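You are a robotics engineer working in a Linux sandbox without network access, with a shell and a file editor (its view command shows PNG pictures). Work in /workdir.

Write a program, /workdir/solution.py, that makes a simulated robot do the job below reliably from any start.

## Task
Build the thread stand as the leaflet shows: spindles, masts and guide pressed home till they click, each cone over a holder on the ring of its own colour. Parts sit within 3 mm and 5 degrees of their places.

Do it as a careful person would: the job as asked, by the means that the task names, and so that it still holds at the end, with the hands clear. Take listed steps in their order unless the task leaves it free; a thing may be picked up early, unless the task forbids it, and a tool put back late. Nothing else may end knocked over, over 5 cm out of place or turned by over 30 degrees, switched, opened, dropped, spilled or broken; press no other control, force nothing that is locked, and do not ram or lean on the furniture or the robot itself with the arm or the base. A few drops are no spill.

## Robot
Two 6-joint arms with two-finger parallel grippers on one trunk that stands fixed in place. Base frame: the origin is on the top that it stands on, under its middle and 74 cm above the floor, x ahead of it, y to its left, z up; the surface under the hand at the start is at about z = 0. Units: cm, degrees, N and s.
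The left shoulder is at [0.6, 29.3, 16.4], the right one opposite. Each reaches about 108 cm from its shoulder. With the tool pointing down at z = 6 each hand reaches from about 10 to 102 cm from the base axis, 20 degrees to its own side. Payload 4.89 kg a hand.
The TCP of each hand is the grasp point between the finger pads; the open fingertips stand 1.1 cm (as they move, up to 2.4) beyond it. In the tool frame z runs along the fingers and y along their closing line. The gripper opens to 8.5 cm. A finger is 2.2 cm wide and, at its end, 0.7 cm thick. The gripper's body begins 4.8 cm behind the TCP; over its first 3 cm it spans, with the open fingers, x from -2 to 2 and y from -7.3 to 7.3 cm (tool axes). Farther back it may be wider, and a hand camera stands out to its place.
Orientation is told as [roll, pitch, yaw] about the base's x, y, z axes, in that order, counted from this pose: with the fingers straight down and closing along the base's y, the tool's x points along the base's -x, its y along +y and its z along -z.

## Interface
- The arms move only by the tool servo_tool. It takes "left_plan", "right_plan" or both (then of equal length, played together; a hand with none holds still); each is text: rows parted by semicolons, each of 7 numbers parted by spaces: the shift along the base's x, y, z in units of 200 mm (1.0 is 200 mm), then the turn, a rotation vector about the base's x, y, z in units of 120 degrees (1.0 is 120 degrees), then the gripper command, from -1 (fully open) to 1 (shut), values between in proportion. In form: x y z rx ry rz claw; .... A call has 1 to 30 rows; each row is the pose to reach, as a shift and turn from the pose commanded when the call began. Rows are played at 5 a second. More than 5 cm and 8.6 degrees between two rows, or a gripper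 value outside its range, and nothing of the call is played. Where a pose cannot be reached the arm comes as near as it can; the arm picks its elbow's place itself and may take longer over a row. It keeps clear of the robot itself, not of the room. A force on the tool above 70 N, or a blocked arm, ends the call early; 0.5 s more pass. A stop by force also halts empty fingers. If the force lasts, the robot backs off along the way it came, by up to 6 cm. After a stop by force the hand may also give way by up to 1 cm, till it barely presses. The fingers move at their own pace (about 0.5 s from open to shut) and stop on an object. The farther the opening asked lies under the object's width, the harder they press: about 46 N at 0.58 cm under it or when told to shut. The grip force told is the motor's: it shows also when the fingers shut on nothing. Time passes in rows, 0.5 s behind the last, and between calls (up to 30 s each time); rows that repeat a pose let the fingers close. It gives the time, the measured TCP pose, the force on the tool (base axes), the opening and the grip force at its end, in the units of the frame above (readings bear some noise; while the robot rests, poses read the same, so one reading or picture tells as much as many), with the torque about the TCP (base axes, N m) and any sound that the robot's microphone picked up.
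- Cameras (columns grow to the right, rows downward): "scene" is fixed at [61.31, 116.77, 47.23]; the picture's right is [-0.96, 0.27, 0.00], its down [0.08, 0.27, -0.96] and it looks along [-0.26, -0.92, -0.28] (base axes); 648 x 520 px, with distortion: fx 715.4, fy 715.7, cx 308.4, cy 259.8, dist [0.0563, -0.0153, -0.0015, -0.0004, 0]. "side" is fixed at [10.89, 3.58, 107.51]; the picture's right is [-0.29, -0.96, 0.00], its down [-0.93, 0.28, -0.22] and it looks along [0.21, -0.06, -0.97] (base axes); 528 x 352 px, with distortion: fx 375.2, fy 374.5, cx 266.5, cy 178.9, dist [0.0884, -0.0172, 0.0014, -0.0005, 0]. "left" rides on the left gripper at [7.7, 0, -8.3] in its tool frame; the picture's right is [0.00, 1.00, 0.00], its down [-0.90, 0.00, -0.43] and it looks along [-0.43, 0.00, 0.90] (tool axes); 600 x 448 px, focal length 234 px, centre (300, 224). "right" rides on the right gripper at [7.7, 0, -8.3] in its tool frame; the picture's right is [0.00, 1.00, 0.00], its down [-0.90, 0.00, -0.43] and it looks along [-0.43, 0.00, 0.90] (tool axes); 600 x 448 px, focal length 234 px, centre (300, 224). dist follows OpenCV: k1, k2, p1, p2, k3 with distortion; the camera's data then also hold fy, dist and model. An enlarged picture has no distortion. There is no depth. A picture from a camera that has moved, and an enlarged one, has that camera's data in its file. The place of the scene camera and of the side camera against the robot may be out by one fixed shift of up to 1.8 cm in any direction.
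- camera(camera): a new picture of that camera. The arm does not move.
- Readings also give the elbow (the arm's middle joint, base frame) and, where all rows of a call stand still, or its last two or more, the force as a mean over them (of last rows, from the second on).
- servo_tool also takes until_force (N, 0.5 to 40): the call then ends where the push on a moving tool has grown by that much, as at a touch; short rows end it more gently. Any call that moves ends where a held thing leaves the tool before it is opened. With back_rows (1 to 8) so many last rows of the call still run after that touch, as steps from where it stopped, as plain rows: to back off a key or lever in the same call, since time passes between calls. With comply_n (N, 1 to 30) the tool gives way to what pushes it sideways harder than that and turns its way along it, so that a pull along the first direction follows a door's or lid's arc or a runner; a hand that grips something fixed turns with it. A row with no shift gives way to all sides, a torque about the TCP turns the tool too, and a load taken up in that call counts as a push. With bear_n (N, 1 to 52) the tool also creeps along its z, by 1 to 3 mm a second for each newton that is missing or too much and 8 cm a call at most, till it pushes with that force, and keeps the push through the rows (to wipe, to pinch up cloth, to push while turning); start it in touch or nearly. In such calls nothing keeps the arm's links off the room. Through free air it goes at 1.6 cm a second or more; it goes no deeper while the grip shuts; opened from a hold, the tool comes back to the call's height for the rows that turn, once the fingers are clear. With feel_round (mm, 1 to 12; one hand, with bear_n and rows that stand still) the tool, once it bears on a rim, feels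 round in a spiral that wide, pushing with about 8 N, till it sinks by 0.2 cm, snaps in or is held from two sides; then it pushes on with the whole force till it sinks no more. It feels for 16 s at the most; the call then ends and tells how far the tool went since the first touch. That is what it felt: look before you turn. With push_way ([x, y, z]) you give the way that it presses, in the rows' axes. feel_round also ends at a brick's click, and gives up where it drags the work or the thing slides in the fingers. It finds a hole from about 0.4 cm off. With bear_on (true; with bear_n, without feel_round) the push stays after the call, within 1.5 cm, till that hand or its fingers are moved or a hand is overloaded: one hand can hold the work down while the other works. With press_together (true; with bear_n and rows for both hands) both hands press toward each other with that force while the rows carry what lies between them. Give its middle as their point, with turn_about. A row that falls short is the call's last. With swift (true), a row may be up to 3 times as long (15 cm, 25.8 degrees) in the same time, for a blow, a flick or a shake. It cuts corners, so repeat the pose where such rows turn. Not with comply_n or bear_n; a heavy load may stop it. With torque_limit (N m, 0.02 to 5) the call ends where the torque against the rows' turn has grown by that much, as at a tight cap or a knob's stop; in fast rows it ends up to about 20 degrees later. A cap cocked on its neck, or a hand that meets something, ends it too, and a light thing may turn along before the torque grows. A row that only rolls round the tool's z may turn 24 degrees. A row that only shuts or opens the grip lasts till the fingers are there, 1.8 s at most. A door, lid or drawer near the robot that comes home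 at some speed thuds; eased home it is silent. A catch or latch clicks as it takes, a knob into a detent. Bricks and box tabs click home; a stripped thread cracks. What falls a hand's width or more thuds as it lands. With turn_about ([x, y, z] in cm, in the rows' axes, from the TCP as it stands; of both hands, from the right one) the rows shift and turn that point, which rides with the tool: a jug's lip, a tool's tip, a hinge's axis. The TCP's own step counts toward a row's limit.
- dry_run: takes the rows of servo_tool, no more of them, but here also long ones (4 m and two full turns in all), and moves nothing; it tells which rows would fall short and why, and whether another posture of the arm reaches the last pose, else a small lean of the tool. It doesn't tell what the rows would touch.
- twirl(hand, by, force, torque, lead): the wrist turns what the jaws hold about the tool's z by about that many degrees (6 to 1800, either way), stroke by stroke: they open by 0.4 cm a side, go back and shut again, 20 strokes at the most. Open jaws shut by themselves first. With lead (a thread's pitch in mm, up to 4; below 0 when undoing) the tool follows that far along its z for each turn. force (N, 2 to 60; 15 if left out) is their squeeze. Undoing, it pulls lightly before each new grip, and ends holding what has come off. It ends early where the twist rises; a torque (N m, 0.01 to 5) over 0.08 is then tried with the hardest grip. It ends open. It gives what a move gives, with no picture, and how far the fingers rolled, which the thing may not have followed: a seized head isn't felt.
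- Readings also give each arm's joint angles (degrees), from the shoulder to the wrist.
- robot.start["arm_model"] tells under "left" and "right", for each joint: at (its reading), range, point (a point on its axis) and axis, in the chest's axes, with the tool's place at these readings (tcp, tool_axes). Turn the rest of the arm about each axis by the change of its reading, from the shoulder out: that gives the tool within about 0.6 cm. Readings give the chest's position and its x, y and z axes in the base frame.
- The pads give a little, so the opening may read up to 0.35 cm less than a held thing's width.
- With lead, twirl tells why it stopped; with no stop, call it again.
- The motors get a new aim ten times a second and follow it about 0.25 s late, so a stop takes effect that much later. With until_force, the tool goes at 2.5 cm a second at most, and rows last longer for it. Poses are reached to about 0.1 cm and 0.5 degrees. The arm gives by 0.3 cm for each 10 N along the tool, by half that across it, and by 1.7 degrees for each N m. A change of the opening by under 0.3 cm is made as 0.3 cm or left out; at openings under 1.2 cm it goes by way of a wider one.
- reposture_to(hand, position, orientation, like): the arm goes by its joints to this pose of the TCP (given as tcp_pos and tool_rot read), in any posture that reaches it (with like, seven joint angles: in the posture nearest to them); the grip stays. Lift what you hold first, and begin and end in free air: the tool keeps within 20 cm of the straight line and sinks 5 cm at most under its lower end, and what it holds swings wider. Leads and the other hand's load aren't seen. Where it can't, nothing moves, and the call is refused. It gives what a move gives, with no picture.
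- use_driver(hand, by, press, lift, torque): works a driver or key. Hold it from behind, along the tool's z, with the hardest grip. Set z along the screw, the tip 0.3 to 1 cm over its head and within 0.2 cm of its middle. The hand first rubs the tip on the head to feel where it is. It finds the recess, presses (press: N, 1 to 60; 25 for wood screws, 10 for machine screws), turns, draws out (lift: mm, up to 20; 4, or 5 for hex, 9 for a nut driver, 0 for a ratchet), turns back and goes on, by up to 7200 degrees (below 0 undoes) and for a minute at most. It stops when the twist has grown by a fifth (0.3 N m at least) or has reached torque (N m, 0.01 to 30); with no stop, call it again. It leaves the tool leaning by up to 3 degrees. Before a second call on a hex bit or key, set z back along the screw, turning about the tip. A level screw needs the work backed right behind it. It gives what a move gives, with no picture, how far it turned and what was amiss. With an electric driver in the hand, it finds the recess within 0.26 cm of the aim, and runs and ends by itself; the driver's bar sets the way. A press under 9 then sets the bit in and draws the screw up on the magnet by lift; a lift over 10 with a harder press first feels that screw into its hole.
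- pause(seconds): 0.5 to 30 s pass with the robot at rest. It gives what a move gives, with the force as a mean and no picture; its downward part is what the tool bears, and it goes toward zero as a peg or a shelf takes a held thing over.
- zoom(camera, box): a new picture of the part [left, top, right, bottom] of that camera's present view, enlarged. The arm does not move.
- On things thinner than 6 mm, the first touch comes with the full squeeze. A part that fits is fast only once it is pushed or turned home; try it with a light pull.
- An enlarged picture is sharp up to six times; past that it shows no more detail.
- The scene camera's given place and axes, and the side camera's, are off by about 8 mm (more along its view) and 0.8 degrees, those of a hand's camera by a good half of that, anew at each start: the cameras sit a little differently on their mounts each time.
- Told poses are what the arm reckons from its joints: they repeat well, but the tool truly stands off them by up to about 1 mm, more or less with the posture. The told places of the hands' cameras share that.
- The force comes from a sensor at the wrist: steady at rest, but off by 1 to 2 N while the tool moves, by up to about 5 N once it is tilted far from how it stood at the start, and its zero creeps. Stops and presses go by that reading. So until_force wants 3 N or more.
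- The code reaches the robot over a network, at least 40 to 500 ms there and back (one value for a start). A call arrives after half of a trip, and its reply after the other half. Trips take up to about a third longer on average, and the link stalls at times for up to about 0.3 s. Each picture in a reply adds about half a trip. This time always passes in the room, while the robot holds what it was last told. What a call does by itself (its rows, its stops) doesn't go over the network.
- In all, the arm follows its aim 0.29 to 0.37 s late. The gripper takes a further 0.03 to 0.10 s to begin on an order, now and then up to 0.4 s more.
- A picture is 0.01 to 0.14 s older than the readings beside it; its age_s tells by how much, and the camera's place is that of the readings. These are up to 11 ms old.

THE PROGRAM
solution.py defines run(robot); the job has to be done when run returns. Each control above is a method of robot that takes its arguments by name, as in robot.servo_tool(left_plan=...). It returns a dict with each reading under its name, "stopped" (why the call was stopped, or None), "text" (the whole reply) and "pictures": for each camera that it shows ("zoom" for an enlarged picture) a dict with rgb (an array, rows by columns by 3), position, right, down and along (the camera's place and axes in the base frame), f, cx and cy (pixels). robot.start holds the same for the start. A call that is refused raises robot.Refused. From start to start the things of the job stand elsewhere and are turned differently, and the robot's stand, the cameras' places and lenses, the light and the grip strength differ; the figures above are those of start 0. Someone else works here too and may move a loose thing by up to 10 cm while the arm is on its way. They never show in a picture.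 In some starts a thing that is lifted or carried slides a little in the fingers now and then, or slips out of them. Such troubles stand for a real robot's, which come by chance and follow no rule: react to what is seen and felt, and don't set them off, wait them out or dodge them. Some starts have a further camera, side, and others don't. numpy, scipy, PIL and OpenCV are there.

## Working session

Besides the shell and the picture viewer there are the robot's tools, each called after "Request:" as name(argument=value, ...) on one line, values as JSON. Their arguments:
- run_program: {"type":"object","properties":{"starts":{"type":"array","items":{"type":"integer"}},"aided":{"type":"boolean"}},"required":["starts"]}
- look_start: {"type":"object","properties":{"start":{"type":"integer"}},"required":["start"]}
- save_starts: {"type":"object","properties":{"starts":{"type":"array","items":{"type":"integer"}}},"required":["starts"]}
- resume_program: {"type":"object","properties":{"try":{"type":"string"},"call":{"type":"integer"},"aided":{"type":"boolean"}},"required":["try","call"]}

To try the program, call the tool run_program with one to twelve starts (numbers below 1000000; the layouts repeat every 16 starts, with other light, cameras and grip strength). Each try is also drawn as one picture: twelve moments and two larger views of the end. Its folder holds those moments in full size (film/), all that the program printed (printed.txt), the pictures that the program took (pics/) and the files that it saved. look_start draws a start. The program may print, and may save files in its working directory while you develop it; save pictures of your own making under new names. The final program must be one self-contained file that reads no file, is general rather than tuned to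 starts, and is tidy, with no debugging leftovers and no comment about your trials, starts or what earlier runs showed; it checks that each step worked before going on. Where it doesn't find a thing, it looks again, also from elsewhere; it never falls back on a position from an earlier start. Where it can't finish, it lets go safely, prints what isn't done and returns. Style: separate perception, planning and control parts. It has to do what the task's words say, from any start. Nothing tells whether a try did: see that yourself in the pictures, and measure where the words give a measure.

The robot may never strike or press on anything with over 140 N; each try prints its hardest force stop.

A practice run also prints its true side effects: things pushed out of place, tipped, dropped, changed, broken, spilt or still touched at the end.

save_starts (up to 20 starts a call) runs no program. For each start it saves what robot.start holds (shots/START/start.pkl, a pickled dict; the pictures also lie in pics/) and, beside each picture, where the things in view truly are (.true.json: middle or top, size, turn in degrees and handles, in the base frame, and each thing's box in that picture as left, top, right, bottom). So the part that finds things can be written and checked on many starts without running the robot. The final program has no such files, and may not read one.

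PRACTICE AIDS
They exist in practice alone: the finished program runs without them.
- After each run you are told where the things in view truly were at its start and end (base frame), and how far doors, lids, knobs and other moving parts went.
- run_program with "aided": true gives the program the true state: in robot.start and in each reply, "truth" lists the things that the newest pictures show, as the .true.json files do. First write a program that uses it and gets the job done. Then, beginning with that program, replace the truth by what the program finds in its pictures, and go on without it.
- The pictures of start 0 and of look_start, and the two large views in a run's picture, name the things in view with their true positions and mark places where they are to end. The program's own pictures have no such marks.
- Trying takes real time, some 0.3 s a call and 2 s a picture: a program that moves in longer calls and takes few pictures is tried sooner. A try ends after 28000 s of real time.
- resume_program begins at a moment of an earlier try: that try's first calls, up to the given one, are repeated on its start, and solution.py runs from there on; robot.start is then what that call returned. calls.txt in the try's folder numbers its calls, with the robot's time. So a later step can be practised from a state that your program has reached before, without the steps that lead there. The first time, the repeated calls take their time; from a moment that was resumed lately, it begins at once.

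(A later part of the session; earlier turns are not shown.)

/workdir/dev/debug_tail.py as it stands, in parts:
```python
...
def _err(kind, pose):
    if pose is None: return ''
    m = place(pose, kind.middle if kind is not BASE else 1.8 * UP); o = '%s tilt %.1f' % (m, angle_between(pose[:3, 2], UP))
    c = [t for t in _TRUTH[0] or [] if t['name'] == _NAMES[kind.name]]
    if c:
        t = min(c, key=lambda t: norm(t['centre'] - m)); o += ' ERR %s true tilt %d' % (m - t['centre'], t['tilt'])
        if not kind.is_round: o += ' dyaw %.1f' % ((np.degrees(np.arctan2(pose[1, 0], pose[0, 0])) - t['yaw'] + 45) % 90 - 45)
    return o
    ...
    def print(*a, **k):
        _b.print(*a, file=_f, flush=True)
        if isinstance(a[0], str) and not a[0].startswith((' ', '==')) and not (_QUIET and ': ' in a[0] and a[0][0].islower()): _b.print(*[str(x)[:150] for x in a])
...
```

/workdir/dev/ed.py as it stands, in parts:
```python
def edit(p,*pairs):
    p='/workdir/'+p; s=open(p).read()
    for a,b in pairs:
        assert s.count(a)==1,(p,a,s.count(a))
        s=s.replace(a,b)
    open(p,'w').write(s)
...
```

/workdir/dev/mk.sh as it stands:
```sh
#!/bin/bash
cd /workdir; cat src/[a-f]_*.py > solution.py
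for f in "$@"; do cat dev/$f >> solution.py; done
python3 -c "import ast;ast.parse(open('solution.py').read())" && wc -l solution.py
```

```bash
cd /workdir && cat dev/debug_tail.py dev/tail_drop.py dev/t3.py dev/t4.py dev/sum.py dev/show.sh
```

```text
# ---------------- development wrapper ----------------
import pickle as _pk, time as _tm, traceback as _tb, sys as _sys
np.set_printoptions(suppress=True, linewidth=200, precision=2)
_QUIET = False; _EV = []; _N = [0]; _TRUTH = [None]; _T = [0.]
_NAMES = {'spindle':'spindle','cone holder':'cone holder','cone':'thread cone','thick mast':'thick mast','thin mast':'thin mast','guide':'thread guide','base':'thread stand base'}
_KINDS = {id(k.shape): k for k in (BASE,) + LEAFLET_ORDER}
_KINDS.update({id(k.at_first.in_cup): k for k in LEAFLET_ORDER if k.at_first.in_cup})
_call0 = Link.call
def _call(self, control, **a):
    r = _call0(self, control, **a); _N[0] += 1
    if 'truth' in r: _TRUTH[0] = r['truth']
    _T[0] = r.get('t', _T[0])
    _EV.append(('call', _N[0], control, a, {k: v for k, v in r.items() if k not in ('pictures', 'text', 'arm_model')}))
    if control == 'servo_tool':
        s = 'left' if 'left_plan' in a else 'right'
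        ex = {k[:60]: str(v)[:110] for k, v in r.items() if k not in self.robot.start and 'joints allow' not in k and 'mean' not in k and k != 'truth' and 'as much as was asked' not in str(v)}
        if ex or len(a) > 1:
            print('    #%d' % _N[0], s, {k: v for k, v in a.items() if 'plan' not in k}, 'stop' if r['stopped'] else '', r[s + '_tcp_pos'], 'F', r[s + '_force'], 'op', r[s + '_opening'], ex or '')
    elif 'heard' in r: print('    #%d heard' % _N[0], r['heard'])
    return r
Link.call = _call
_view0 = View.__init__
def _view(self, *a, **k):
    _view0(self, *a, **k); self.n = _N[0]
View.__init__ = _view
def _vs(v): return dict(n=v.n, told=v.told, pose=v.pose.copy(), focal=v.focal, centre=v.centre, blockers=v.blockers.astype(np.float32))
def _err(kind, pose):
    if pose is None: return ''
    m = place(pose, kind.middle if kind is not BASE else 1.8 * UP); o = '%s tilt %.1f' % (m, angle_between(pose[:3, 2], UP))
    c = [t for t in _TRUTH[0] or [] if t['name'] == _NAMES[kind.name]]
    if c:
        t = min(c, key=lambda t: norm(t['centre'] - m)); o += ' ERR %s true tilt %d' % (m - t['centre'], t['tilt'])
        if not kind.is_round: o += ' dyaw %.1f' % ((np.degrees(np.arctan2(pose[1, 0], pose[0, 0])) - t['yaw'] + 45) % 90 - 45)
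    return o
_track0 = track
def track(shape, views, guess, doubt, *a, **k):
    t0 = _tm.process_time(); r = _track0(shape, views, guess, doubt, *a, **k); who = _sys._getframe(1).f_code.co_name
    if who == 'measure_on_stand': who = _sys._getframe(2).f_code.co_name
    kind = _KINDS.get(id(shape), BASE)
    _EV.append(('fit', who, kind.name, [_vs(v) for v in views], guess, doubt, a, k, r, _TRUTH[0], [s.filled for s in _B[0].bench.seats]))
    print('  #%d %s %s sup %s moved %s' % (_N[0], who, kind.name, np.array(r[1]), twist_between(guess, r[0], guess[:3, 3])), _err(kind, r[0]), 'cpu %.1f' % (_tm.process_time() - t0))
    return r
_rec0 = recognise
def _ci(kind, cue): return next((i for i, c in enumerate((kind.at_first, *kind.astray)) if c.stances is cue.stances), 9)
def recognise(kind, cue, view, spot, *a, **k):
    r = _rec0(kind, cue, view, spot, *a, **k)
    _EV.append(('rec', kind.name, _ci(kind, cue), _vs(view), spot, r, _TRUTH[0], cue.floor))
    print('  #%d recognise %s/%d at %s sup %.2f' % (_N[0], kind.name, _ci(kind, cue), spot, r[1]), _err(BASE if kind.name == 'base' else kind, r[0]) if r[1] > .4 else '')
    return r
_spots0 = spots
def spots(view, kind, cue, colour=None):
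    r = _spots0(view, kind, cue, colour); _EV.append(('spots', kind.name, _ci(kind, cue), colour, _vs(view), r, _TRUTH[0])); return r
_cal0 = calibrate
def calibrate(views, base):
    r = _cal0(views, base); _EV.append(('cal', [_vs(v) for v in views], base, r))
    print('  calibrate', len(views), r[2], r[0][:3, 3], turn_vector(r[0][:3, :3]), _err(BASE, r[1])); return r
_fill0 = Builder.fill
def _fill(self, seat, *a):
    print('== %s  (#%d t=%.0f real=%.0f)' % (getattr(seat, 'name', seat), _N[0], _T[0], _tm.time() - _T0[0])); return _fill0(self, seat, *a)
Builder.fill = _fill
_B = [None]; _T0 = [0]; _binit = Builder.__init__
def _bi(self, robot): _B[0] = self; _binit(self, robot)
Builder.__init__ = _bi
_grip0 = Hand.close_on
def _grip(self, part, grip):
    print('  #%d grip' % _N[0], self.name, (grip.height, grip.play), 'posture', self.arm.posture(self.pose), 'in hand', place(inv(self.pose) @ part.pose, grip.height * UP), (inv(self.pose) @ part.pose)[:3, 2]); _grip0(self, part, grip)
Hand.close_on = _grip
def _verdict(robot):
    b = _B[0].bench
    if _TRUTH[0] is None or b.base is None: return
    T = robot.camera(camera='scene')['truth']; base = levelled(b.base); bad = []; worst = 0
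    tb = [t for t in T if t['name'] == _NAMES['base']]
    if tb: base[:2, 3] = (np.array(tb[0]['centre'][:2]) + np.mean([t['centre'][:2] for t in T if norm(np.subtract(t['centre'], tb[0]['centre'])[:2]) < .3], 0)) / 2
    for s in b.seats:
        m = place(base, s.offset + s.kind.middle); c = [t for t in T if t['name'] == _NAMES[s.kind.name]]
        if not c: continue
        t = min(c, key=lambda t: norm(t['centre'] - m)); d = norm(t['centre'] - m)
        if d < 3: worst = max(worst, d)
        if s.filled and (d > .27 or t['tilt'] > 4): bad.append('%s %.2f %d' % (s, d, t['tilt']))
    print('VERDICT filled %d/15 worst %.2f bad %s' % (sum(s.filled for s in b.seats), worst, bad))
_run0 = run
def run(robot):
    _T0[0] = _tm.time()
    global print
    import builtins as _b; _f = open('log.txt', 'w')
    def print(*a, **k):
        _b.print(*a, file=_f, flush=True)
        if isinstance(a[0], str) and not a[0].startswith((' ', '==')) and not (_QUIET and ': ' in a[0] and a[0][0].islower()): _b.print(*[str(x)[:150] for x in a])
    try: _run0(robot)
    except Exception: print(' ' + _tb.format_exc()); print('CRASH', _tb.format_exc()[-150:])
    _verdict(robot)
    print('END calls', _N[0], 't', _T[0], 'real %.0f' % (_tm.time() - _T0[0]))
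    _pk.dump(_EV, open('ev.pkl', 'wb'))


# ---------------- deliberate drops, for practice ----------------
_RNG = [None]; _DUE = [None]; _LEFT = [0]; ATTEMPTS = 8; _PDROP = {'spindle': .5, 'cone holder': .5, 'cone': .6}
_grip1 = Hand.close_on
def _grip2(self, part, grip):
    _grip1(self, part, grip); _DUE[0] = None
    if _LEFT[0]: _LEFT[0] -= 1; _DUE[0] = int(_RNG[0].choice([2, 3, 4, 5, 6, 8, 10, 13, 16, 20]))
Hand.close_on = _grip2
_play0 = Hand.play
def _play(self, twists, **o):
    if self.held and _DUE[0] is not None and not o:
        if _DUE[0] < len(twists):
            k, _DUE[0] = _DUE[0], None; kind = self.held.kind
            tw = (list(twists) + [twists[-1]] * 3)[:k + 2]; tw += [tw[-1]] * 2
            rows = ";".join(" ".join(f"{v:.5f}" for v in (*t[:3] / 20, *t[3:] / 120, 1 if i < k else 1 - 2 * (self.grip.width + 1.3) / 8.5)) for i, t in enumerate(tw))
            before = [t['centre'] for t in self.link.call('camera', camera='scene')['truth']]
            self.link.call('servo_tool', **{self.name + '_plan': rows})
            self.link.call('pause', seconds=2)
            T = self.link.call('camera', camera='scene')['truth']
            print('  #%d DROP' % _N[0], kind.name, 'from', self.pose[:3, 3], 'base', _B[0].bench.base[:2, 3], '->', [(t['name'], t['centre'], t['tilt']) for t in T if min(norm(np.subtract(t['centre'], c)) for c in before) > .4])
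            raise Lost("it has slipped from the fingers", self.release().middle)
        _DUE[0] -= len(twists)
    return _play0(self, twists, **o)
Hand.play = _play
_mh0 = Scout.measure_held
def _mh(self, hand):
    if _DUE[0] is not None: _DUE[0] = 0; hand.play([STILL] * 2)
    _mh0(self, hand)
Scout.measure_held = _mh
_fill1 = Builder.fill
def _fill2(self, seat):
    if _RNG[0] is None: _RNG[0] = np.random.default_rng(int(abs(self.rig.link.robot.start['pictures']['scene']['f']) * 1000) + _SEED)
    b = self.bench
    if any(s.kind is k and s.colour == seat.colour for s in _SKIPPED for k in {HOLDER: [SPINDLE], CONE: [SPINDLE, HOLDER], THIN_MAST: [THICK_MAST], GUIDE: [THICK_MAST, THIN_MAST]}.get(seat.kind, [])):
        _SKIPPED.append(seat); b.seats = [s for s in b.seats if s is not seat]; return
    _LEFT[0] = int(_RNG[0].random() < _PDROP.get(seat.kind.name, .85)); d = _LEFT[0]
    try:
        _fill1(self, seat)
        if d: print('  RECOVERED', seat.kind.name)
    except Stuck as e:
        print('FAILED', seat, e); _SKIPPED.append(seat); b.seats = [s for s in b.seats if s is not seat]
        self.withdraw(); self.lost_at = None; self.scout.vain_searches = 0
Builder.fill = _fill2
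_SKIPPED = []; _SEED = 0; _QUIET = True
from t2 import *
KIND={'spindle':SPINDLE,'cone holder':HOLDER,'thread cone':CONE,'thick mast':THICK_MAST,'thin mast':THIN_MAST,'thread guide':GUIDE}
def bench_of(s,rng):
    T=truth(s); b=Bench()
    for t in T:
        if 'base' in t['name']: b.base=make_pose(np.array(t['centre'])*(1,1,0),turn(UP,t['yaw'])); continue
        if t['name'] not in KIND: continue
        k=KIND[t['name']]; a=rng.uniform(0,6.28); R=turn((np.cos(a),np.sin(a),0) if k is not HOLDER else (0,-1,0),t['tilt'])@turn(UP,t['yaw'])
        b.loose.append(Part(k,make_pose(t['centre']-R@k.middle,R)))
    b.lay_out_seats([None]*4); b.locate_rack(); return b
ARMS=[Arm(1),Arm(-1)]
def plan(b,part,seat):
    park={a:next(p for p in watch_poses(a,b.base) if Space(a,b.balls(),NO_BALLS,b.rack).clearance(p,8.5)>0) for a in ARMS}
    best=(np.inf,None,None,ARMS[0],None)
    for a in sorted(ARMS,key=lambda a:-a.side*part.middle[1]):
        o=ARMS[a is ARMS[0]]
        sp=Space(a,b.balls(part),o.balls(park[o],8.5),b.rack); r=best_grasp(sp,park[a],part,b.seated(seat),[],best[0])
        if r: best=(*r,a,sp)
    c,t,g,a,sp=best
    if t is None: return c,t,a,None,g
    ih=inv(t)@part.pose; K=part.kind
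    r=any(sp.route(shifted(t,LIFT*UP),over_seat(K,x),(g.width,)*2,place_balls(ih,K.balls)) for _,x in seatings(sp,b.seated(seat),ih,g.gape))
    return c,t,a,r,g
if __name__=='__main__':
  for s in map(int,sys.argv[1:]) if sys.argv[1:] else range(16):
    rng=np.random.default_rng(s); b=bench_of(s,rng); t0=time.time()
    for seat in b.seats:
        part=next(p for p in b.loose if seat.takes(p)); c,t,a,r,g=plan(b,part,seat)
        if not r or c>35 or g is not part.kind.grips[0]: print(s,g,'FAIL' if not r else '',part.kind.name,part.middle,'side',a.side,'cost %.0f'%c,t is not None and a.posture(t))
        b.loose.remove(part); seat.filled=True
    print(s,'time %.0f'%(time.time()-t0),end='; ')
from t3 import *
rng=np.random.default_rng(int(sys.argv[1])); res=Counter()
TILT={SPINDLE:90,HOLDER:98,CONE:95,THICK_MAST:89,THIN_MAST:89}
for it in range(int(sys.argv[2])):
    s=rng.integers(16); b=bench_of(s,rng); k=rng.integers(14)
    for seat in b.seats[:k+1]:
        part=next(p for p in b.loose if seat.takes(p)); b.take(part); seat.filled=True
    seat.filled=False; K=seat.kind; src=part.middle; dst=b.seated(seat).middle
    while 1:
        R=turn(UP,rng.uniform(0,360))@turn(LEFT,TILT[K]); p=(src+(dst-src)*rng.uniform()+rng.normal(0,7,3))*(1,1,0); z=-(K.shape.corners@R[2]).min()+1.4*(b.off_plate(p)<0)
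        part=Part(K,make_pose((p-R@K.middle)*(1,1,0)+z*UP,R))
        if gap(part.balls,np.vstack([b.balls(),POST]))>-.3 and room_gaps(b.rack,part.balls).min()>0 and norm(abs(p[:2])-(6,42))>11: break
    b.loose.append(part); t0=time.time(); c,t,a,r,g=plan(b,part,seat)
    o='none' if t is None else 'direct' if r else 'regrasp'; res[o]+=1
    if o!='direct' or time.time()-t0>5: print(s,o,K.name,part.middle,R[:,2],'base',b.base[:2,3],'cost %.0f gap %.1f'%(c,gap(part.balls,b.balls(part))),'t %.0f'%(time.time()-t0))
print(res)
import sys,glob,re
from collections import Counter
tot=Counter()
for f in sorted(glob.glob(f'/workdir/runs/{sys.argv[1]}_start*/log.txt')):
    for blk in open(f).read().split('\n== ')[1:]:
        L=blk.split('\n'); d=[l for l in L if 'DROP' in l]; kind=L[0].split(' on the')[0].split('  (')[0]; fail='FAILED' in blk
        sb=[re.sub(r'^[a-z ]*: ','',l)[:60] for l in L[1:] if re.match('[a-z]',l) and ': ' in l]
        if d: tot[kind,'fail' if fail else 'ok']+=1
        if fail or len(sb)>int(sys.argv[2]):
            c=[]; 
            for s in sb:
                if c and c[-1][0]==s: c[-1][1]+=1
                else: c.append([s,1])
            print(f.split('/')[-2],'FAIL' if fail else 'ok',L[0][:40],re.sub(r'\s+',' ',d[0])[:230] if d else '', '\n     ',' | '.join(s+(' x%d'%n if n>1 else '') for s,n in c))
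print(sorted(tot.items()))
show () 
{ 
    awk -v a=$2 -v b=$3 '{ if (match($0,/#[0-9]+/)) n=substr($0,RSTART+1,RLENGTH-1)+0; if (n>=a && n<=b) print }' runs/$1/log.txt | grep -v "locate_stand" | cut -c1-230
}
```

```bash
cd /workdir && dev/mk.sh && cd dev && cat t2.py && (time python3 t3.py 0 1 2 3 4 5 6 7 > /tmp/t3a.txt 2>&1 & time python3 t3.py 8 9 10 11 12 13 14 15 > /tmp/t3b.txt 2>&1; wait); cat /tmp/t3a.txt /tmp/t3b.txt
```

```text
1938 solution.py
import pickle,time,sys,json,glob
exec(''.join(open('../src/'+f).read() for f in ('a_head.py','b_models.py','c_perception.py','d_planning.py')))
np.set_printoptions(suppress=True,linewidth=200,precision=1)
def truth(s):
    out={}
    for f in glob.glob(f'../shots/{s}/pics/*.true.json'):
        d=json.load(open(f))
        for t in (d['things'] if isinstance(d,dict) else d):
            out[(t['name'],tuple(t['centre']))]=t
    return list(out.values())
if __name__=='__main__':
  print(open('../shots/0/pics/000_side.true.json').read()[:1500])
  for s in range(16):
    st=pickle.load(open(f'../shots/{s}/start.pkl','rb')); T=truth(s)
    sp=np.mean([t['centre'] for t in T if t['name']=='spindle'],0)
    print(s,len(T),st['left_tcp_pos'],st['left_tool_rot'],st['right_tcp_pos'],st['right_tool_rot'],sp,[t['centre'] for t in T if 'base' in t['name']])
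0 Grip(height=1.3, width=3.2, play=2.0)  cone holder [ 18.8 -41.6   2.2] side -1 cost 77 [ -25.7   24.5    3.8   35.2  -18.1 -157.5]
0 time 7; 1 Grip(height=1.3, width=3.2, play=2.0)  cone holder [ 18.5 -31.6   2.3] side -1 cost 57 [  10.2   19.2    4.2   13.6  -12.4 -168.4]
1 Grip(height=1.4, width=2.4, play=2.0)  guide [11.4 26.9  1.6] side 1 cost 38 [-36.5  22.7   4.   22.8  10.5 156.7]
1 time 5; 2 time 5; 3 Grip(height=1.3, width=3.2, play=2.0)  cone holder [ 18.6 -34.8   2.2] side -1 cost 56 [   7.    19.6    4.1   16.6  -18.3 -155.5]
3 Grip(height=1.4, width=2.4, play=2.0)  guide [21.1 37.8  2.4] side 1 cost 39 [ 18.   22.3   4.8  22.6  11.1 155.2]
3 time 4; 4 Grip(height=1.3, width=3.2, play=2.0)  cone holder [  7.9 -27.1   1.8] side -1 cost 38 [ 53.5  25.9   3.7  32.3 -14.3  21.3]
4 time 5; 5 time 5; 6 Grip(height=1.3, width=3.2, play=2.0)  cone holder [ 17.5 -31.7   2.2] side -1 cost 55 [  10.    20.2    4.1   18.3  -12.1 -167.2]
6 Grip(height=1.3, width=3.2, play=2.0)  cone holder [ 20.4 -39.9   2.6] side -1 cost 37 [ -14.1   20.3    4.6   17.   -18.6 -133.7]
6 Grip(height=1.4, width=2.4, play=2.0)  guide [19.7 28.3  2.2] side 1 cost 44 [-19.1  23.7   4.5  15.7  10.8   0.9]
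6 time 9; 7 Grip(height=1.3, width=3.2, play=2.0)  cone holder [  3.6 -18.6   1.8] side -1 cost 36 [61.9 33.6  3.7 35.  -0.6  0.9]
7 Grip(height=1.3, width=3.2, play=2.0)  cone holder [  0.1 -28.    1.8] side -1 cost 55 [74.7 28.9  3.6 44.2 -9.4  9.5]
7 time 8; 8 Grip(height=1.3, width=3.2, play=2.0)  cone holder [ 18.5 -41.9   2.2] side -1 cost 73 [-28.   28.3   3.5  48.6 -17.9  16.4]
8 time 7; 9 Grip(height=1.3, width=3.2, play=2.0)  cone holder [ 16.8 -32.3   1.8] side -1 cost 35 [  18.6   20.4    3.8   17.5  -18.1 -135.4]
9 Grip(height=1.4, width=2.4, play=2.0)  guide [19.6 33.7  2.4] side 1 cost 38 [ -1.1  22.7   4.8  21.8  12.5 151.5]
9 time 6; 10 Grip(height=1.4, width=2.4, play=2.0)  guide [19.4 25.6  2.2] side 1 cost 37 [ -23.4   20.3    4.5    4.2    7.6 -160.2]
10 time 4; 11 Grip(height=1.3, width=3.2, play=2.0)  cone holder [ 17.7 -36.    1.8] side -1 cost 46 [   6.1   23.4    3.7   28.9  -20.6 -147.5]
11 time 5; 12 time 5; 13 Grip(height=1.3, width=3.2, play=2.0)  cone holder [ 18.8 -32.1   2.2] side -1 cost 53 [   3.1   20.4    4.1   18.    -9.8 -167.3]
13 time 8; 14 time 7; 15 time 8; 
real	0m50.155s
user	0m49.314s
sys	0m0.109s

real	0m51.636s
user	1m40.188s
sys	0m0.194s
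```

```bash
cd /workdir && python3 - <<'E'
import sys
sys.path.insert(0,'/workdir/dev'); from ed import *
edit('dev/debug_tail.py',("_spots0 = spots\n","""_tri0 = triangulate
def triangulate(part, cue, first, second):
    r = _tri0(part, cue, first, second)
    print('  #%d triangulate %s sup %s' % (_N[0], part.kind.name, np.array(r[1])), _err(part.kind, r[0])); return r
_spots0 = spots
"""))
E
dev/mk.sh debug_tail.py
```

```text
2037 solution.py
```

Request:
run_program(starts=[42,43,44,45,46,47,35,36,37,38], aided=true)

```text
start 42: the program ran to its end; ended at 723 s after 501 calls; force stops 0; side effects: none; picture: runs/014_start42/film.png
truly, at the start (base frame, cm): thread stand base middle [27.1, 0.5, 1.8], turned -1.0 degrees; cone holder middle [29.2, -15.2, 2.6], turned -57.0 degrees; thread cone middle [36.0, 18.5, 5.9], turned 90.0 degrees; cone holder middle [17.4, -30.8, 1.8], turned -106.0 degrees; thread cone middle [32.5, 33.3, 5.9], turned 44.0 degrees; cone holder middle [24.6, -27.4, 2.6], turned -109.0 degrees; thread cone middle [41.5, 35.1, 5.9], turned 90.0 degrees; cone holder middle [30.5, -40.3, 2.6], turned 99.0 degrees; thread cone middle [44.5, 23.8, 5.9], turned 90.0 degrees; spindle middle [34.5, -19.6, 4.9], turned 90.0 degrees; spindle middle [34.5, -26.2, 4.9], turned 90.0 degrees; spindle middle [34.5, -32.8, 4.9], turned 90.0 degrees; spindle middle [34.5, -39.4, 4.9], turned 90.0 degrees; thick mast middle [44.0, -24.0, 7.0], turned -90.0 degrees; thin mast middle [44.0, -35.0, 6.7], turned -90.0 degrees; thread guide middle [19.4, 25.6, 2.2], turned -5.0 degrees
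truly, at the end (base frame, cm): thread stand base middle [27.1, 0.5, 1.8], turned -1.0 degrees; cone holder middle [31.9, 5.2, 4.4], turned -91.0 degrees; thread cone middle [22.2, -4.2, 6.5], turned 116.0 degrees; cone holder middle [31.8, -4.3, 4.4], turned -170.0 degrees; thread cone middle [31.9, -4.4, 6.5], turned 15.0 degrees; cone holder middle [22.2, -4.3, 4.4], turned -81.0 degrees; thread cone middle [32.0, 5.2, 6.5], turned 86.0 degrees; cone holder middle [22.3, 5.4, 4.4], turned 94.0 degrees; thread cone middle [22.4, 5.3, 6.5], turned 84.0 degrees; spindle middle [32.0, 5.2, 5.5], turned 71.0 degrees; spindle middle [22.4, 5.4, 5.5], turned 90.0 degrees; spindle middle [22.2, -4.2, 5.5], turned 105.0 degrees; spindle middle [31.8, -4.4, 5.5], turned 51.0 degrees; thick mast middle [27.1, 0.5, 7.6], turned -91.0 degrees; thin mast middle [27.1, 0.5, 17.3], turned -89.0 degrees; thread guide middle [27.1, 0.5, 23.4], turned -91.0 degrees
spindle on the yellow ring: it has slipped from the fingers
cone holder on the yellow ring: it is no longer where it was seen
guide: it has slipped from the fingers
The thread stand is built.
VERDICT filled 15/15 worst 0.10 bad []
END calls 500 t 723.2 real 1167

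start 43: the program ran to its end; ended at 672 s after 481 calls; force stops 0; side effects: none; picture: runs/014_start43/film.png
truly, at the start (base frame, cm): thread stand base middle [27.2, -10.7, 1.8], turned 38.0 degrees; cone holder middle [22.0, -30.0, 2.6], turned 104.0 degrees; thread cone middle [47.7, 0.4, 5.4], turned 76.0 degrees; cone holder middle [17.7, -36.0, 1.8], turned -151.0 degrees; thread cone middle [35.7, 17.3, 5.9], turned 92.0 degrees; cone holder middle [29.8, -39.1, 2.6], turned -25.0 degrees; thread cone middle [45.3, 14.2, 5.9], turned 32.0 degrees; cone holder middle [28.8, -49.3, 2.6], turned -46.0 degrees; thread cone middle [37.1, 35.4, 5.6], turned 102.0 degrees; spindle middle [34.5, -29.6, 4.9], turned 90.0 degrees; spindle middle [34.5, -36.2, 4.9], turned 90.0 degrees; spindle middle [34.5, -42.8, 4.9], turned 90.0 degrees; spindle middle [34.5, -49.4, 4.9], turned 90.0 degrees; thick mast middle [44.0, -34.0, 7.0], turned -90.0 degrees; thin mast middle [44.0, -45.0, 6.7], turned -90.0 degrees; thread guide middle [17.4, 21.8, 1.6], turned -135.0 degrees
truly, at the end (base frame, cm): thread stand base middle [27.2, -10.7, 1.8], turned 38.0 degrees; cone holder middle [26.5, -17.5, 4.4], turned 55.0 degrees; thread cone middle [26.4, -17.6, 6.5], turned 98.0 degrees; thread cone middle [33.9, -11.6, 6.5], turned 101.0 degrees; cone holder middle [28.0, -4.0, 4.4], turned -20.0 degrees; thread cone middle [28.0, -4.0, 6.5], turned 100.0 degrees; cone holder middle [20.4, -10.0, 4.4], turned -24.0 degrees; thread cone middle [20.5, -10.1, 6.5], turned 5.0 degrees; spindle middle [28.0, -4.0, 5.5], turned 84.0 degrees; spindle middle [20.5, -10.0, 5.5], turned 101.0 degrees; spindle middle [26.4, -17.5, 5.5], turned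 119.0 degrees; spindle middle [33.9, -11.5, 5.5], turned 128.0 degrees; thick mast middle [27.2, -10.7, 7.6], turned -51.0 degrees; thin mast middle [27.2, -10.7, 17.3], turned -51.0 degrees; thread guide middle [27.2, -10.7, 23.4], turned -52.0 degrees; parts board middle [36.0, 18.5, 0.4], turned -90.0 degrees
The thread stand is built.
VERDICT filled 15/15 worst 0.18 bad ['cone holder on the yellow ring 9.55 0']
END calls 480 t 671.9 real 1126

start 44: the program ran to its end; ended at 639 s after 450 calls; force stops 0; side effects: none; picture: runs/014_start44/film.png
truly, at the start (base frame, cm): thread stand base middle [38.9, 1.8, 1.8], turned 1.0 degrees; cone holder middle [30.0, -14.7, 2.2], turned 162.0 degrees; thread cone middle [42.4, 17.5, 5.9], turned 121.0 degrees; cone holder middle [28.4, -27.5, 2.6], turned -142.0 degrees; thread cone middle [32.5, 36.1, 5.9], turned 175.0 degrees; cone holder middle [26.1, -34.5, 2.6], turned -136.0 degrees; thread cone middle [47.8, 28.4, 5.9], turned -156.0 degrees; cone holder middle [23.7, -17.2, 2.6], turned -174.0 degrees; thread cone middle [52.8, 37.2, 5.6], turned 95.0 degrees; spindle middle [33.7, -21.0, 4.9], turned 90.0 degrees; spindle middle [33.7, -27.6, 4.9], turned 90.0 degrees; spindle middle [33.7, -34.2, 4.9], turned 90.0 degrees; spindle middle [33.6, -40.8, 4.9], turned 90.0 degrees; thick mast middle [43.2, -25.4, 7.0], turned -90.0 degrees; thin mast middle [43.1, -36.4, 6.7], turned -90.0 degrees; thread guide middle [20.0, 31.6, 2.4], turned -135.0 degrees
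truly, at the end (base frame, cm): thread stand base middle [38.8, 1.8, 1.8], turned 1.0 degrees; cone holder middle [43.8, -2.9, 4.4], turned 67.0 degrees; thread cone middle [34.2, -3.1, 6.5], turned 153.0 degrees; cone holder middle [34.1, -3.1, 4.4], turned -138.0 degrees; thread cone middle [43.8, -2.8, 6.5], turned 144.0 degrees; cone holder middle [43.6, 6.7, 4.4], turned -130.0 degrees; thread cone middle [43.6, 6.7, 6.5], turned -135.0 degrees; cone holder middle [34.0, 6.5, 4.4], turned 157.0 degrees; thread cone middle [33.9, 6.5, 6.5], turned 84.0 degrees; spindle middle [33.9, 6.5, 5.5], turned 73.0 degrees; spindle middle [34.1, -3.1, 5.5], turned 91.0 degrees; spindle middle [43.7, -2.9, 5.5], turned 111.0 degrees; spindle middle [43.5, 6.7, 5.5], turned 125.0 degrees; thick mast middle [38.8, 1.8, 7.6], turned -88.0 degrees; thin mast middle [38.8, 1.8, 17.3], turned -89.0 degrees; thread guide middle [38.8, 1.8, 23.4], turned 91.0 degrees
The thread stand is built.
VERDICT filled 15/15 worst 0.12 bad []
END calls 449 t 639.2 real 1045

start 45: the program ran to its end; ended at 741 s after 448 calls; force stops 0; side effects: none; picture: runs/014_start45/film.png
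truly, at the start (base frame, cm): thread stand base middle [29.2, 0.1, 1.8], turned 28.0 degrees; cone holder middle [18.8, -18.2, 2.2], turned -88.0 degrees; thread cone middle [46.8, 7.8, 5.1], turned -55.0 degrees; cone holder middle [18.8, -32.1, 2.2], turned 64.0 degrees; thread cone middle [43.0, 35.4, 5.9], turned -152.0 degrees; cone holder middle [28.2, -33.4, 2.6], turned 117.0 degrees; thread cone middle [39.8, 24.5, 5.9], turned 118.0 degrees; cone holder middle [30.7, -27.5, 2.6], turned 3.0 degrees; thread cone middle [53.8, 37.6, 5.6], turned -60.0 degrees; spindle middle [34.5, -19.6, 4.9], turned 90.0 degrees; spindle middle [34.5, -26.2, 4.9], turned 90.0 degrees; spindle middle [34.5, -32.8, 4.9], turned 90.0 degrees; spindle middle [34.5, -39.4, 4.9], turned 90.0 degrees; thick mast middle [44.0, -24.0, 7.0], turned -90.0 degrees; thin mast middle [44.0, -35.0, 6.7], turned -90.0 degrees; thread guide middle [14.2, 23.8, 1.6], turned 114.0 degrees
truly, at the end (base frame, cm): thread stand base middle [29.2, 0.1, 1.8], turned 28.0 degrees; cone holder middle [27.1, -6.4, 4.4], turned -91.0 degrees; thread cone middle [27.2, -6.4, 6.5], turned 16.0 degrees; cone holder middle [35.7, -2.0, 4.4], turned -78.0 degrees; thread cone middle [35.7, -1.8, 6.5], turned -165.0 degrees; cone holder middle [22.7, 2.2, 4.4], turned 101.0 degrees; thread cone middle [31.2, 6.6, 6.5], turned 162.0 degrees; cone holder middle [31.2, 6.6, 4.4], turned -31.0 degrees; thread cone middle [22.7, 2.1, 6.5], turned -57.0 degrees; spindle middle [31.2, 6.6, 5.5], turned 71.0 degrees; spindle middle [22.7, 2.1, 5.5], turned 88.0 degrees; spindle middle [27.2, -6.4, 5.5], turned 104.0 degrees; spindle middle [35.7, -1.9, 5.5], turned 121.0 degrees; thick mast middle [29.2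, 0.1, 7.6], turned -62.0 degrees; thin mast middle [29.2, 0.1, 17.3], turned -62.0 degrees; thread guide middle [29.2, 0.1, 23.4], turned -152.0 degrees
The thread stand is built.
VERDICT filled 15/15 worst 0.11 bad []
END calls 447 t 740.3 real 1201

start 46: the program ran to its end; ended at 724 s after 499 calls; force stops 0; side effects: none; picture: runs/014_start46/film.png
truly, at the start (base frame, cm): thread stand base middle [35.5, -2.3, 1.8], turned 13.0 degrees; cone holder middle [14.0, -12.4, 1.8], turned 88.0 degrees; thread cone middle [39.8, 11.8, 5.6], turned 101.0 degrees; cone holder middle [17.6, -25.2, 1.8], turned 177.0 degrees; thread cone middle [46.7, 42.1, 5.9], turned 72.0 degrees; cone holder middle [20.6, -31.6, 2.6], turned 147.0 degrees; thread cone middle [41.8, 32.5, 5.9], turned -13.0 degrees; cone holder middle [16.4, -18.5, 1.8], turned -165.0 degrees; thread cone middle [53.3, 30.2, 5.6], turned -9.0 degrees; spindle middle [34.5, -19.6, 4.9], turned 90.0 degrees; spindle middle [34.5, -26.2, 4.9], turned 90.0 degrees; spindle middle [34.5, -32.8, 4.9], turned 90.0 degrees; spindle middle [34.5, -39.4, 4.9], turned 90.0 degrees; thick mast middle [44.0, -24.0, 7.0], turned -90.0 degrees; thin mast middle [44.0, -35.0, 6.7], turned -90.0 degrees; thread guide middle [28.3, 30.0, 2.4], turned -5.0 degrees
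truly, at the end (base frame, cm): thread stand base middle [35.4, -2.3, 1.8], turned 13.0 degrees; cone holder middle [39.1, 3.4, 4.4], turned 67.0 degrees; thread cone middle [31.9, -8.0, 6.5], turned -151.0 degrees; cone holder middle [31.9, -8.0, 4.4], turned 128.0 degrees; thread cone middle [41.2, -5.9, 6.5], turned 59.0 degrees; cone holder middle [41.2, -5.9, 4.4], turned 84.0 degrees; thread cone middle [39.1, 3.5, 6.5], turned 33.0 degrees; cone holder middle [29.7, 1.3, 4.4], turned 150.0 degrees; thread cone middle [29.7, 1.3, 6.5], turned -11.0 degrees; spindle middle [39.0, 3.5, 5.5], turned 103.0 degrees; spindle middle [29.7, 1.3, 5.5], turned 73.0 degrees; spindle middle [31.8, -8.0, 5.5], turned 78.0 degrees; spindle middle [41.2, -5.9, 5.5], turned 120.0 degrees; thick mast middle [35.4, -2.3, 7.6], turned -77.0 degrees; thin mast middle [35.4, -2.3, 17.3], turned -78.0 degrees; thread guide middle [35.4, -2.3, 23.4], turned 13.0 degrees
spindle on the red ring: it has slipped from the fingers
cone holder on the red ring: it is no longer where it was seen
cone on the red ring: it does not go onto its seat
The thread stand is built.
VERDICT filled 15/15 worst 0.11 bad []
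END calls 498 t 724.1 real 1216

start 47: the program ran to its end; ended at 805 s after 443 calls; force stops 0; side effects: none; picture: runs/014_start47/film.png
truly, at the start (base frame, cm): thread stand base middle [35.5, -14.2, 1.8], turned -179.0 degrees; cone holder middle [26.4, -50.5, 2.6], turned 156.0 degrees; thread cone middle [35.9, 2.9, 5.9], turned 48.0 degrees; cone holder middle [21.8, -43.5, 2.6], turned -180.0 degrees; thread cone middle [33.2, 21.6, 5.9], turned -158.0 degrees; cone holder middle [29.2, -43.9, 2.6], turned 57.0 degrees; thread cone middle [36.4, 33.8, 5.6], turned -171.0 degrees; cone holder middle [8.8, -22.3, 1.8], turned 159.0 degrees; thread cone middle [40.7, 11.6, 5.9], turned 95.0 degrees; spindle middle [34.5, -29.6, 4.9], turned 90.0 degrees; spindle middle [34.5, -36.2, 4.9], turned 90.0 degrees; spindle middle [34.5, -42.8, 4.9], turned 90.0 degrees; spindle middle [34.5, -49.4, 4.9], turned 90.0 degrees; thick mast middle [44.0, -34.0, 7.0], turned -90.0 degrees; thin mast middle [44.0, -45.0, 6.7], turned -90.0 degrees; thread guide middle [14.3, 19.3, 1.6], turned 36.0 degrees
truly, at the end (base frame, cm): thread stand base middle [35.5, -14.2, 1.8], turned -179.0 degrees; cone holder middle [40.2, -9.4, 4.4], turned -141.0 degrees; thread cone middle [40.2, -9.4, 6.5], turned 92.0 degrees; thread cone middle [30.6, -9.5, 6.5], turned -160.0 degrees; cone holder middle [30.6, -9.4, 4.4], turned 89.0 degrees; thread cone middle [30.7, -19.1, 6.5], turned -6.0 degrees; cone holder middle [30.8, -19.0, 4.4], turned 67.0 degrees; thread cone middle [40.3, -19.0, 6.5], turned 113.0 degrees; spindle middle [40.2, -9.4, 5.5], turned 90.0 degrees; spindle middle [30.6, -9.5, 5.5], turned 108.0 degrees; spindle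 middle [30.7, -19.1, 5.5], turned 124.0 degrees; spindle middle [40.3, -19.0, 5.5], turned 140.0 degrees; thick mast middle [35.5, -14.2, 7.6], turned -89.0 degrees; thin mast middle [35.5, -14.2, 17.3], turned -89.0 degrees; thread guide middle [35.5, -14.2, 23.4], turned 90.0 degrees; parts board middle [34.7, 17.5, 0.4], turned -93.0 degrees
The thread stand is built.
VERDICT filled 15/15 worst 0.10 bad []
END calls 442 t 803.9 real 1260

start 35: the program ran to its end; ended at 813 s after 528 calls; force stops 0; side effects: none; picture: runs/014_start35/film.png
truly, at the start (base frame, cm): thread stand base middle [28.4, 4.1, 1.8], turned 142.0 degrees; cone holder middle [23.0, -11.5, 2.6], turned -170.0 degrees; thread cone middle [45.6, 24.8, 5.9], turned -6.0 degrees; cone holder middle [16.7, -19.8, 1.8], turned 168.0 degrees; thread cone middle [34.3, 35.8, 5.9], turned -13.0 degrees; cone holder middle [24.2, -26.3, 2.6], turned -143.0 degrees; thread cone middle [45.1, 48.8, 5.9], turned -109.0 degrees; cone holder middle [18.6, -34.8, 2.2], turned 37.0 degrees; thread cone middle [44.2, 34.9, 5.9], turned 7.0 degrees; spindle middle [34.5, -14.6, 4.9], turned 90.0 degrees; spindle middle [34.5, -21.2, 4.9], turned 90.0 degrees; spindle middle [34.5, -27.8, 4.9], turned 90.0 degrees; spindle middle [34.5, -34.4, 4.9], turned 90.0 degrees; thick mast middle [44.0, -19.0, 7.0], turned -90.0 degrees; thin mast middle [44.0, -30.0, 6.7], turned -90.0 degrees; thread guide middle [21.1, 37.8, 2.4], turned 171.0 degrees
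truly, at the end (base frame, cm): thread stand base middle [28.4, 4.1, 1.8], turned 142.0 degrees; cone holder middle [27.6, 10.9, 4.4], turned 150.0 degrees; thread cone middle [35.1, 4.9, 6.5], turned -11.0 degrees; cone holder middle [29.1, -2.6, 4.4], turned -168.0 degrees; thread cone middle [27.5, 10.9, 6.5], turned -80.0 degrees; cone holder middle [21.6, 3.3, 4.4], turned -136.0 degrees; thread cone middle [21.7, 3.4, 6.5], turned -132.0 degrees; cone holder middle [35.1, 4.9, 4.4], turned 124.0 degrees; thread cone middle [29.2, -2.6, 6.5], turned -59.0 degrees; spindle middle [21.6, 3.4, 5.5], turned 153.0 degrees; spindle middle [27.6, 10.9, 5.5], turned 69.0 degrees; spindle middle [29.2, -2.6, 5.5], turned 97.0 degrees; spindle middle [35.1, 4.9, 5.5], turned 104.0 degrees; thick mast middle [28.4, 4.1, 7.6], turned -127.0 degrees; thin mast middle [28.4, 4.1, 17.3], turned -129.0 degrees; thread guide middle [28.4, 4.1, 23.4], turned -38.0 degrees
spindle on the blue ring: it has slipped from the fingers
cone holder on the blue ring: it is no longer where it was seen
The thread stand is built.
VERDICT filled 15/15 worst 0.12 bad []
END calls 527 t 812.7 real 1285

start 36: the program ran to its end; ended at 260 s after 180 calls; force stops 0; side effects: none; picture: runs/014_start36/film.png
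truly, at the start (base frame, cm): thread stand base middle [40.6, -1.3, 1.8], turned 5.0 degrees; cone holder middle [7.9, -27.1, 1.8], turned 124.0 degrees; thread cone middle [43.7, 15.0, 5.9], turned 62.0 degrees; cone holder middle [29.6, -32.7, 2.6], turned -164.0 degrees; thread cone middle [39.0, 34.7, 5.9], turned -35.0 degrees; cone holder middle [17.6, -31.3, 1.8], turned -111.0 degrees; thread cone middle [47.7, 40.3, 5.9], turned -101.0 degrees; cone holder middle [20.4, -12.8, 2.2], turned -162.0 degrees; thread cone middle [44.6, 25.9, 5.9], turned -89.0 degrees; spindle middle [34.5, -19.6, 4.9], turned 90.0 degrees; spindle middle [34.5, -26.2, 4.9], turned 90.0 degrees; spindle middle [34.5, -32.8, 4.9], turned 90.0 degrees; spindle middle [34.5, -39.4, 4.9], turned 90.0 degrees; thick mast middle [44.0, -24.0, 7.0], turned -90.0 degrees; thin mast middle [44.0, -35.0, 6.7], turned -90.0 degrees; thread guide middle [11.7, 26.0, 1.6], turned -62.0 degrees
truly, at the end (base frame, cm): thread stand base middle [40.6, -1.3, 1.8], turned 5.0 degrees; cone holder middle [7.9, -27.1, 1.8], turned 124.0 degrees; thread cone middle [43.7, 15.0, 5.9], turned 62.0 degrees; cone holder middle [29.6, -32.7, 2.6], turned -164.0 degrees; thread cone middle [39.0, 34.7, 5.9], turned -35.0 degrees; cone holder middle [17.6, -31.3, 1.8], turned -111.0 degrees; thread cone middle [47.7, 40.3, 5.9], turned -101.0 degrees; cone holder middle [20.4, -12.8, 2.2], turned -162.0 degrees; thread cone middle [44.6, 25.9, 5.9], turned -89.0 degrees; spindle middle [44.9, 3.9, 5.5], turned 78.0 degrees; spindle middle [35.4, 3.1, 5.5], turned 96.0 degrees; spindle middle [36.2, -6.5, 5.5], turned 98.0 degrees; spindle middle [42.9, -31.9, 1.2], turned 133.0 degrees; thick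 mast middle [44.0, -24.0, 7.0], turned -90.0 degrees; thin mast middle [44.0, -35.0, 6.7], turned -90.0 degrees; thread guide middle [11.7, 26.0, 1.6], turned -62.0 degrees
spindle on the yellow ring: it has slipped from the fingers
spindle on the yellow ring: neither hand can get at it
spindle on the yellow ring: neither hand can get at it
spindle on the yellow ring: neither hand can get at it
spindle on the yellow ring: neither hand can get at it
spindle on the yellow ring: neither hand can get at it
spindle on the yellow ring: neither hand can get at it
spindle on the yellow ring: neither hand can get at it
spindle on the yellow ring: neither hand can get at it
spindle on the yellow ring: neither hand can get at it
spindle on the yellow ring: neither hand can get at it
spindle on the yellow ring: neither hand can get at it
Stopped, since the spindle on the yellow ring could not be set. Not done: spindle on the yellow ring, cone holder on the blue ring, cone holder on the
VERDICT filled 3/15 worst 0.07 bad []
END calls 179 t 259.6 real 441

start 37: the program ran to its end; ended at 790 s after 476 calls; force stops 0; side effects: none; picture: runs/014_start37/film.png
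truly, at the start (base frame, cm): thread stand base middle [33.0, 0.8, 1.8], turned -84.0 degrees; cone holder middle [22.4, -12.6, 1.8], turned 165.0 degrees; thread cone middle [47.5, 16.5, 5.9], turned 1.0 degrees; cone holder middle [17.8, -25.4, 1.8], turned -1.0 degrees; thread cone middle [40.7, 33.8, 5.9], turned -59.0 degrees; cone holder middle [23.8, -29.9, 2.6], turned -112.0 degrees; thread cone middle [43.6, 44.6, 5.6], turned -18.0 degrees; cone holder middle [23.0, -40.4, 2.6], turned -152.0 degrees; thread cone middle [46.1, 24.8, 5.9], turned 72.0 degrees; spindle middle [34.5, -19.6, 4.9], turned 90.0 degrees; spindle middle [34.5, -26.2, 4.9], turned 90.0 degrees; spindle middle [34.5, -32.8, 4.9], turned 90.0 degrees; spindle middle [34.5, -39.4, 4.9], turned 90.0 degrees; thick mast middle [44.0, -24.0, 7.0], turned -90.0 degrees; thin mast middle [44.0, -35.0, 6.7], turned -90.0 degrees; thread guide middle [23.9, 35.1, 2.4], turned -122.0 degrees
truly, at the end (base frame, cm): thread stand base middle [33.0, 0.8, 1.8], turned -84.0 degrees; cone holder middle [37.3, 6.1, 4.4], turned 141.0 degrees; thread cone middle [27.7, 5.1, 6.5], turned 19.0 degrees; cone holder middle [28.7, -4.4, 4.4], turned -48.0 degrees; thread cone middle [28.7, -4.5, 6.5], turned -43.0 degrees; cone holder middle [27.7, 5.0, 4.4], turned -119.0 degrees; thread cone middle [38.2, -3.5, 6.5], turned -115.0 degrees; cone holder middle [38.3, -3.4, 4.4], turned 11.0 degrees; thread cone middle [37.2, 6.1, 6.5], turned 112.0 degrees; spindle middle [37.2, 6.1, 5.5], turned 80.0 degrees; spindle middle [27.7, 5.1, 5.5], turned 95.0 degrees; spindle middle [28.7, -4.5, 5.5], turned 99.0 degrees; spindle middle [38.2, -3.5, 5.5], turned 111.0 degrees; thick mast middle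 [33.0, 0.8, 7.6], turned -84.0 degrees; thin mast middle [33.0, 0.8, 17.3], turned -84.0 degrees; thread guide middle [33.0, 0.8, 23.4], turned -84.0 degrees
cone on the red ring: it does not go onto its seat
cone on the red ring: it cannot be made out in the fingers
The thread stand is built.
VERDICT filled 15/15 worst 0.08 bad []
END calls 475 t 789.8 real 1274

start 38: the program ran to its end; ended at 646 s after 451 calls; force stops 0; side effects: none; picture: runs/014_start38/film.png
truly, at the start (base frame, cm): thread stand base middle [36.8, -0.1, 1.8], turned 36.0 degrees; cone holder middle [22.1, -18.4, 2.6], turned -143.0 degrees; thread cone middle [36.0, 18.5, 5.9], turned 90.0 degrees; cone holder middle [26.8, -29.2, 2.6], turned -125.0 degrees; thread cone middle [41.6, 44.7, 5.7], turned 28.0 degrees; cone holder middle [17.5, -31.7, 2.2], turned -124.0 degrees; thread cone middle [53.2, 35.4, 5.7], turned 53.0 degrees; cone holder middle [20.4, -39.9, 2.6], turned -70.0 degrees; thread cone middle [48.3, 25.1, 5.9], turned 6.0 degrees; spindle middle [34.1, -22.6, 4.9], turned 85.0 degrees; spindle middle [33.5, -29.2, 4.9], turned 85.0 degrees; spindle middle [33.0, -35.7, 4.9], turned 85.0 degrees; spindle middle [32.4, -42.3, 4.9], turned 85.0 degrees; thick mast middle [43.2, -27.8, 7.0], turned -95.0 degrees; thin mast middle [42.2, -38.7, 6.7], turned -95.0 degrees; thread guide middle [19.7, 28.3, 2.2], turned -112.0 degrees
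truly, at the end (base frame, cm): thread stand base middle [36.8, -0.1, 1.8], turned 36.0 degrees; cone holder middle [37.8, 6.6, 4.4], turned 180.0 degrees; thread cone middle [35.6, -6.8, 6.5], turned 155.0 degrees; cone holder middle [30.1, 0.9, 4.4], turned -136.0 degrees; thread cone middle [43.5, -1.2, 6.5], turned -53.0 degrees; cone holder middle [43.5, -1.2, 4.4], turned 87.0 degrees; thread cone middle [37.9, 6.6, 6.5], turned 102.0 degrees; cone holder middle [35.7, -6.8, 4.4], turned 71.0 degrees; thread cone middle [30.0, 1.0, 6.5], turned 9.0 degrees; spindle middle [37.9, 6.6, 5.5], turned 81.0 degrees; spindle middle [30.1, 1.0, 5.5], turned 87.0 degrees; spindle middle [35.7, -6.8, 5.5], turned 105.0 degrees; spindle middle [43.5, -1.2, 5.5], turned 115.0 degrees; thick mast middle [36.8, -0.1, 7.6], turned -54.0 degrees; thin mast middle [36.8, -0.1, 17.3], turned -55.0 degrees; thread guide middle [36.8, -0.1, 23.4], turned -54.0 degrees
The thread stand is built.
VERDICT filled 15/15 worst 0.11 bad []
END calls 450 t 645.8 real 1103
```

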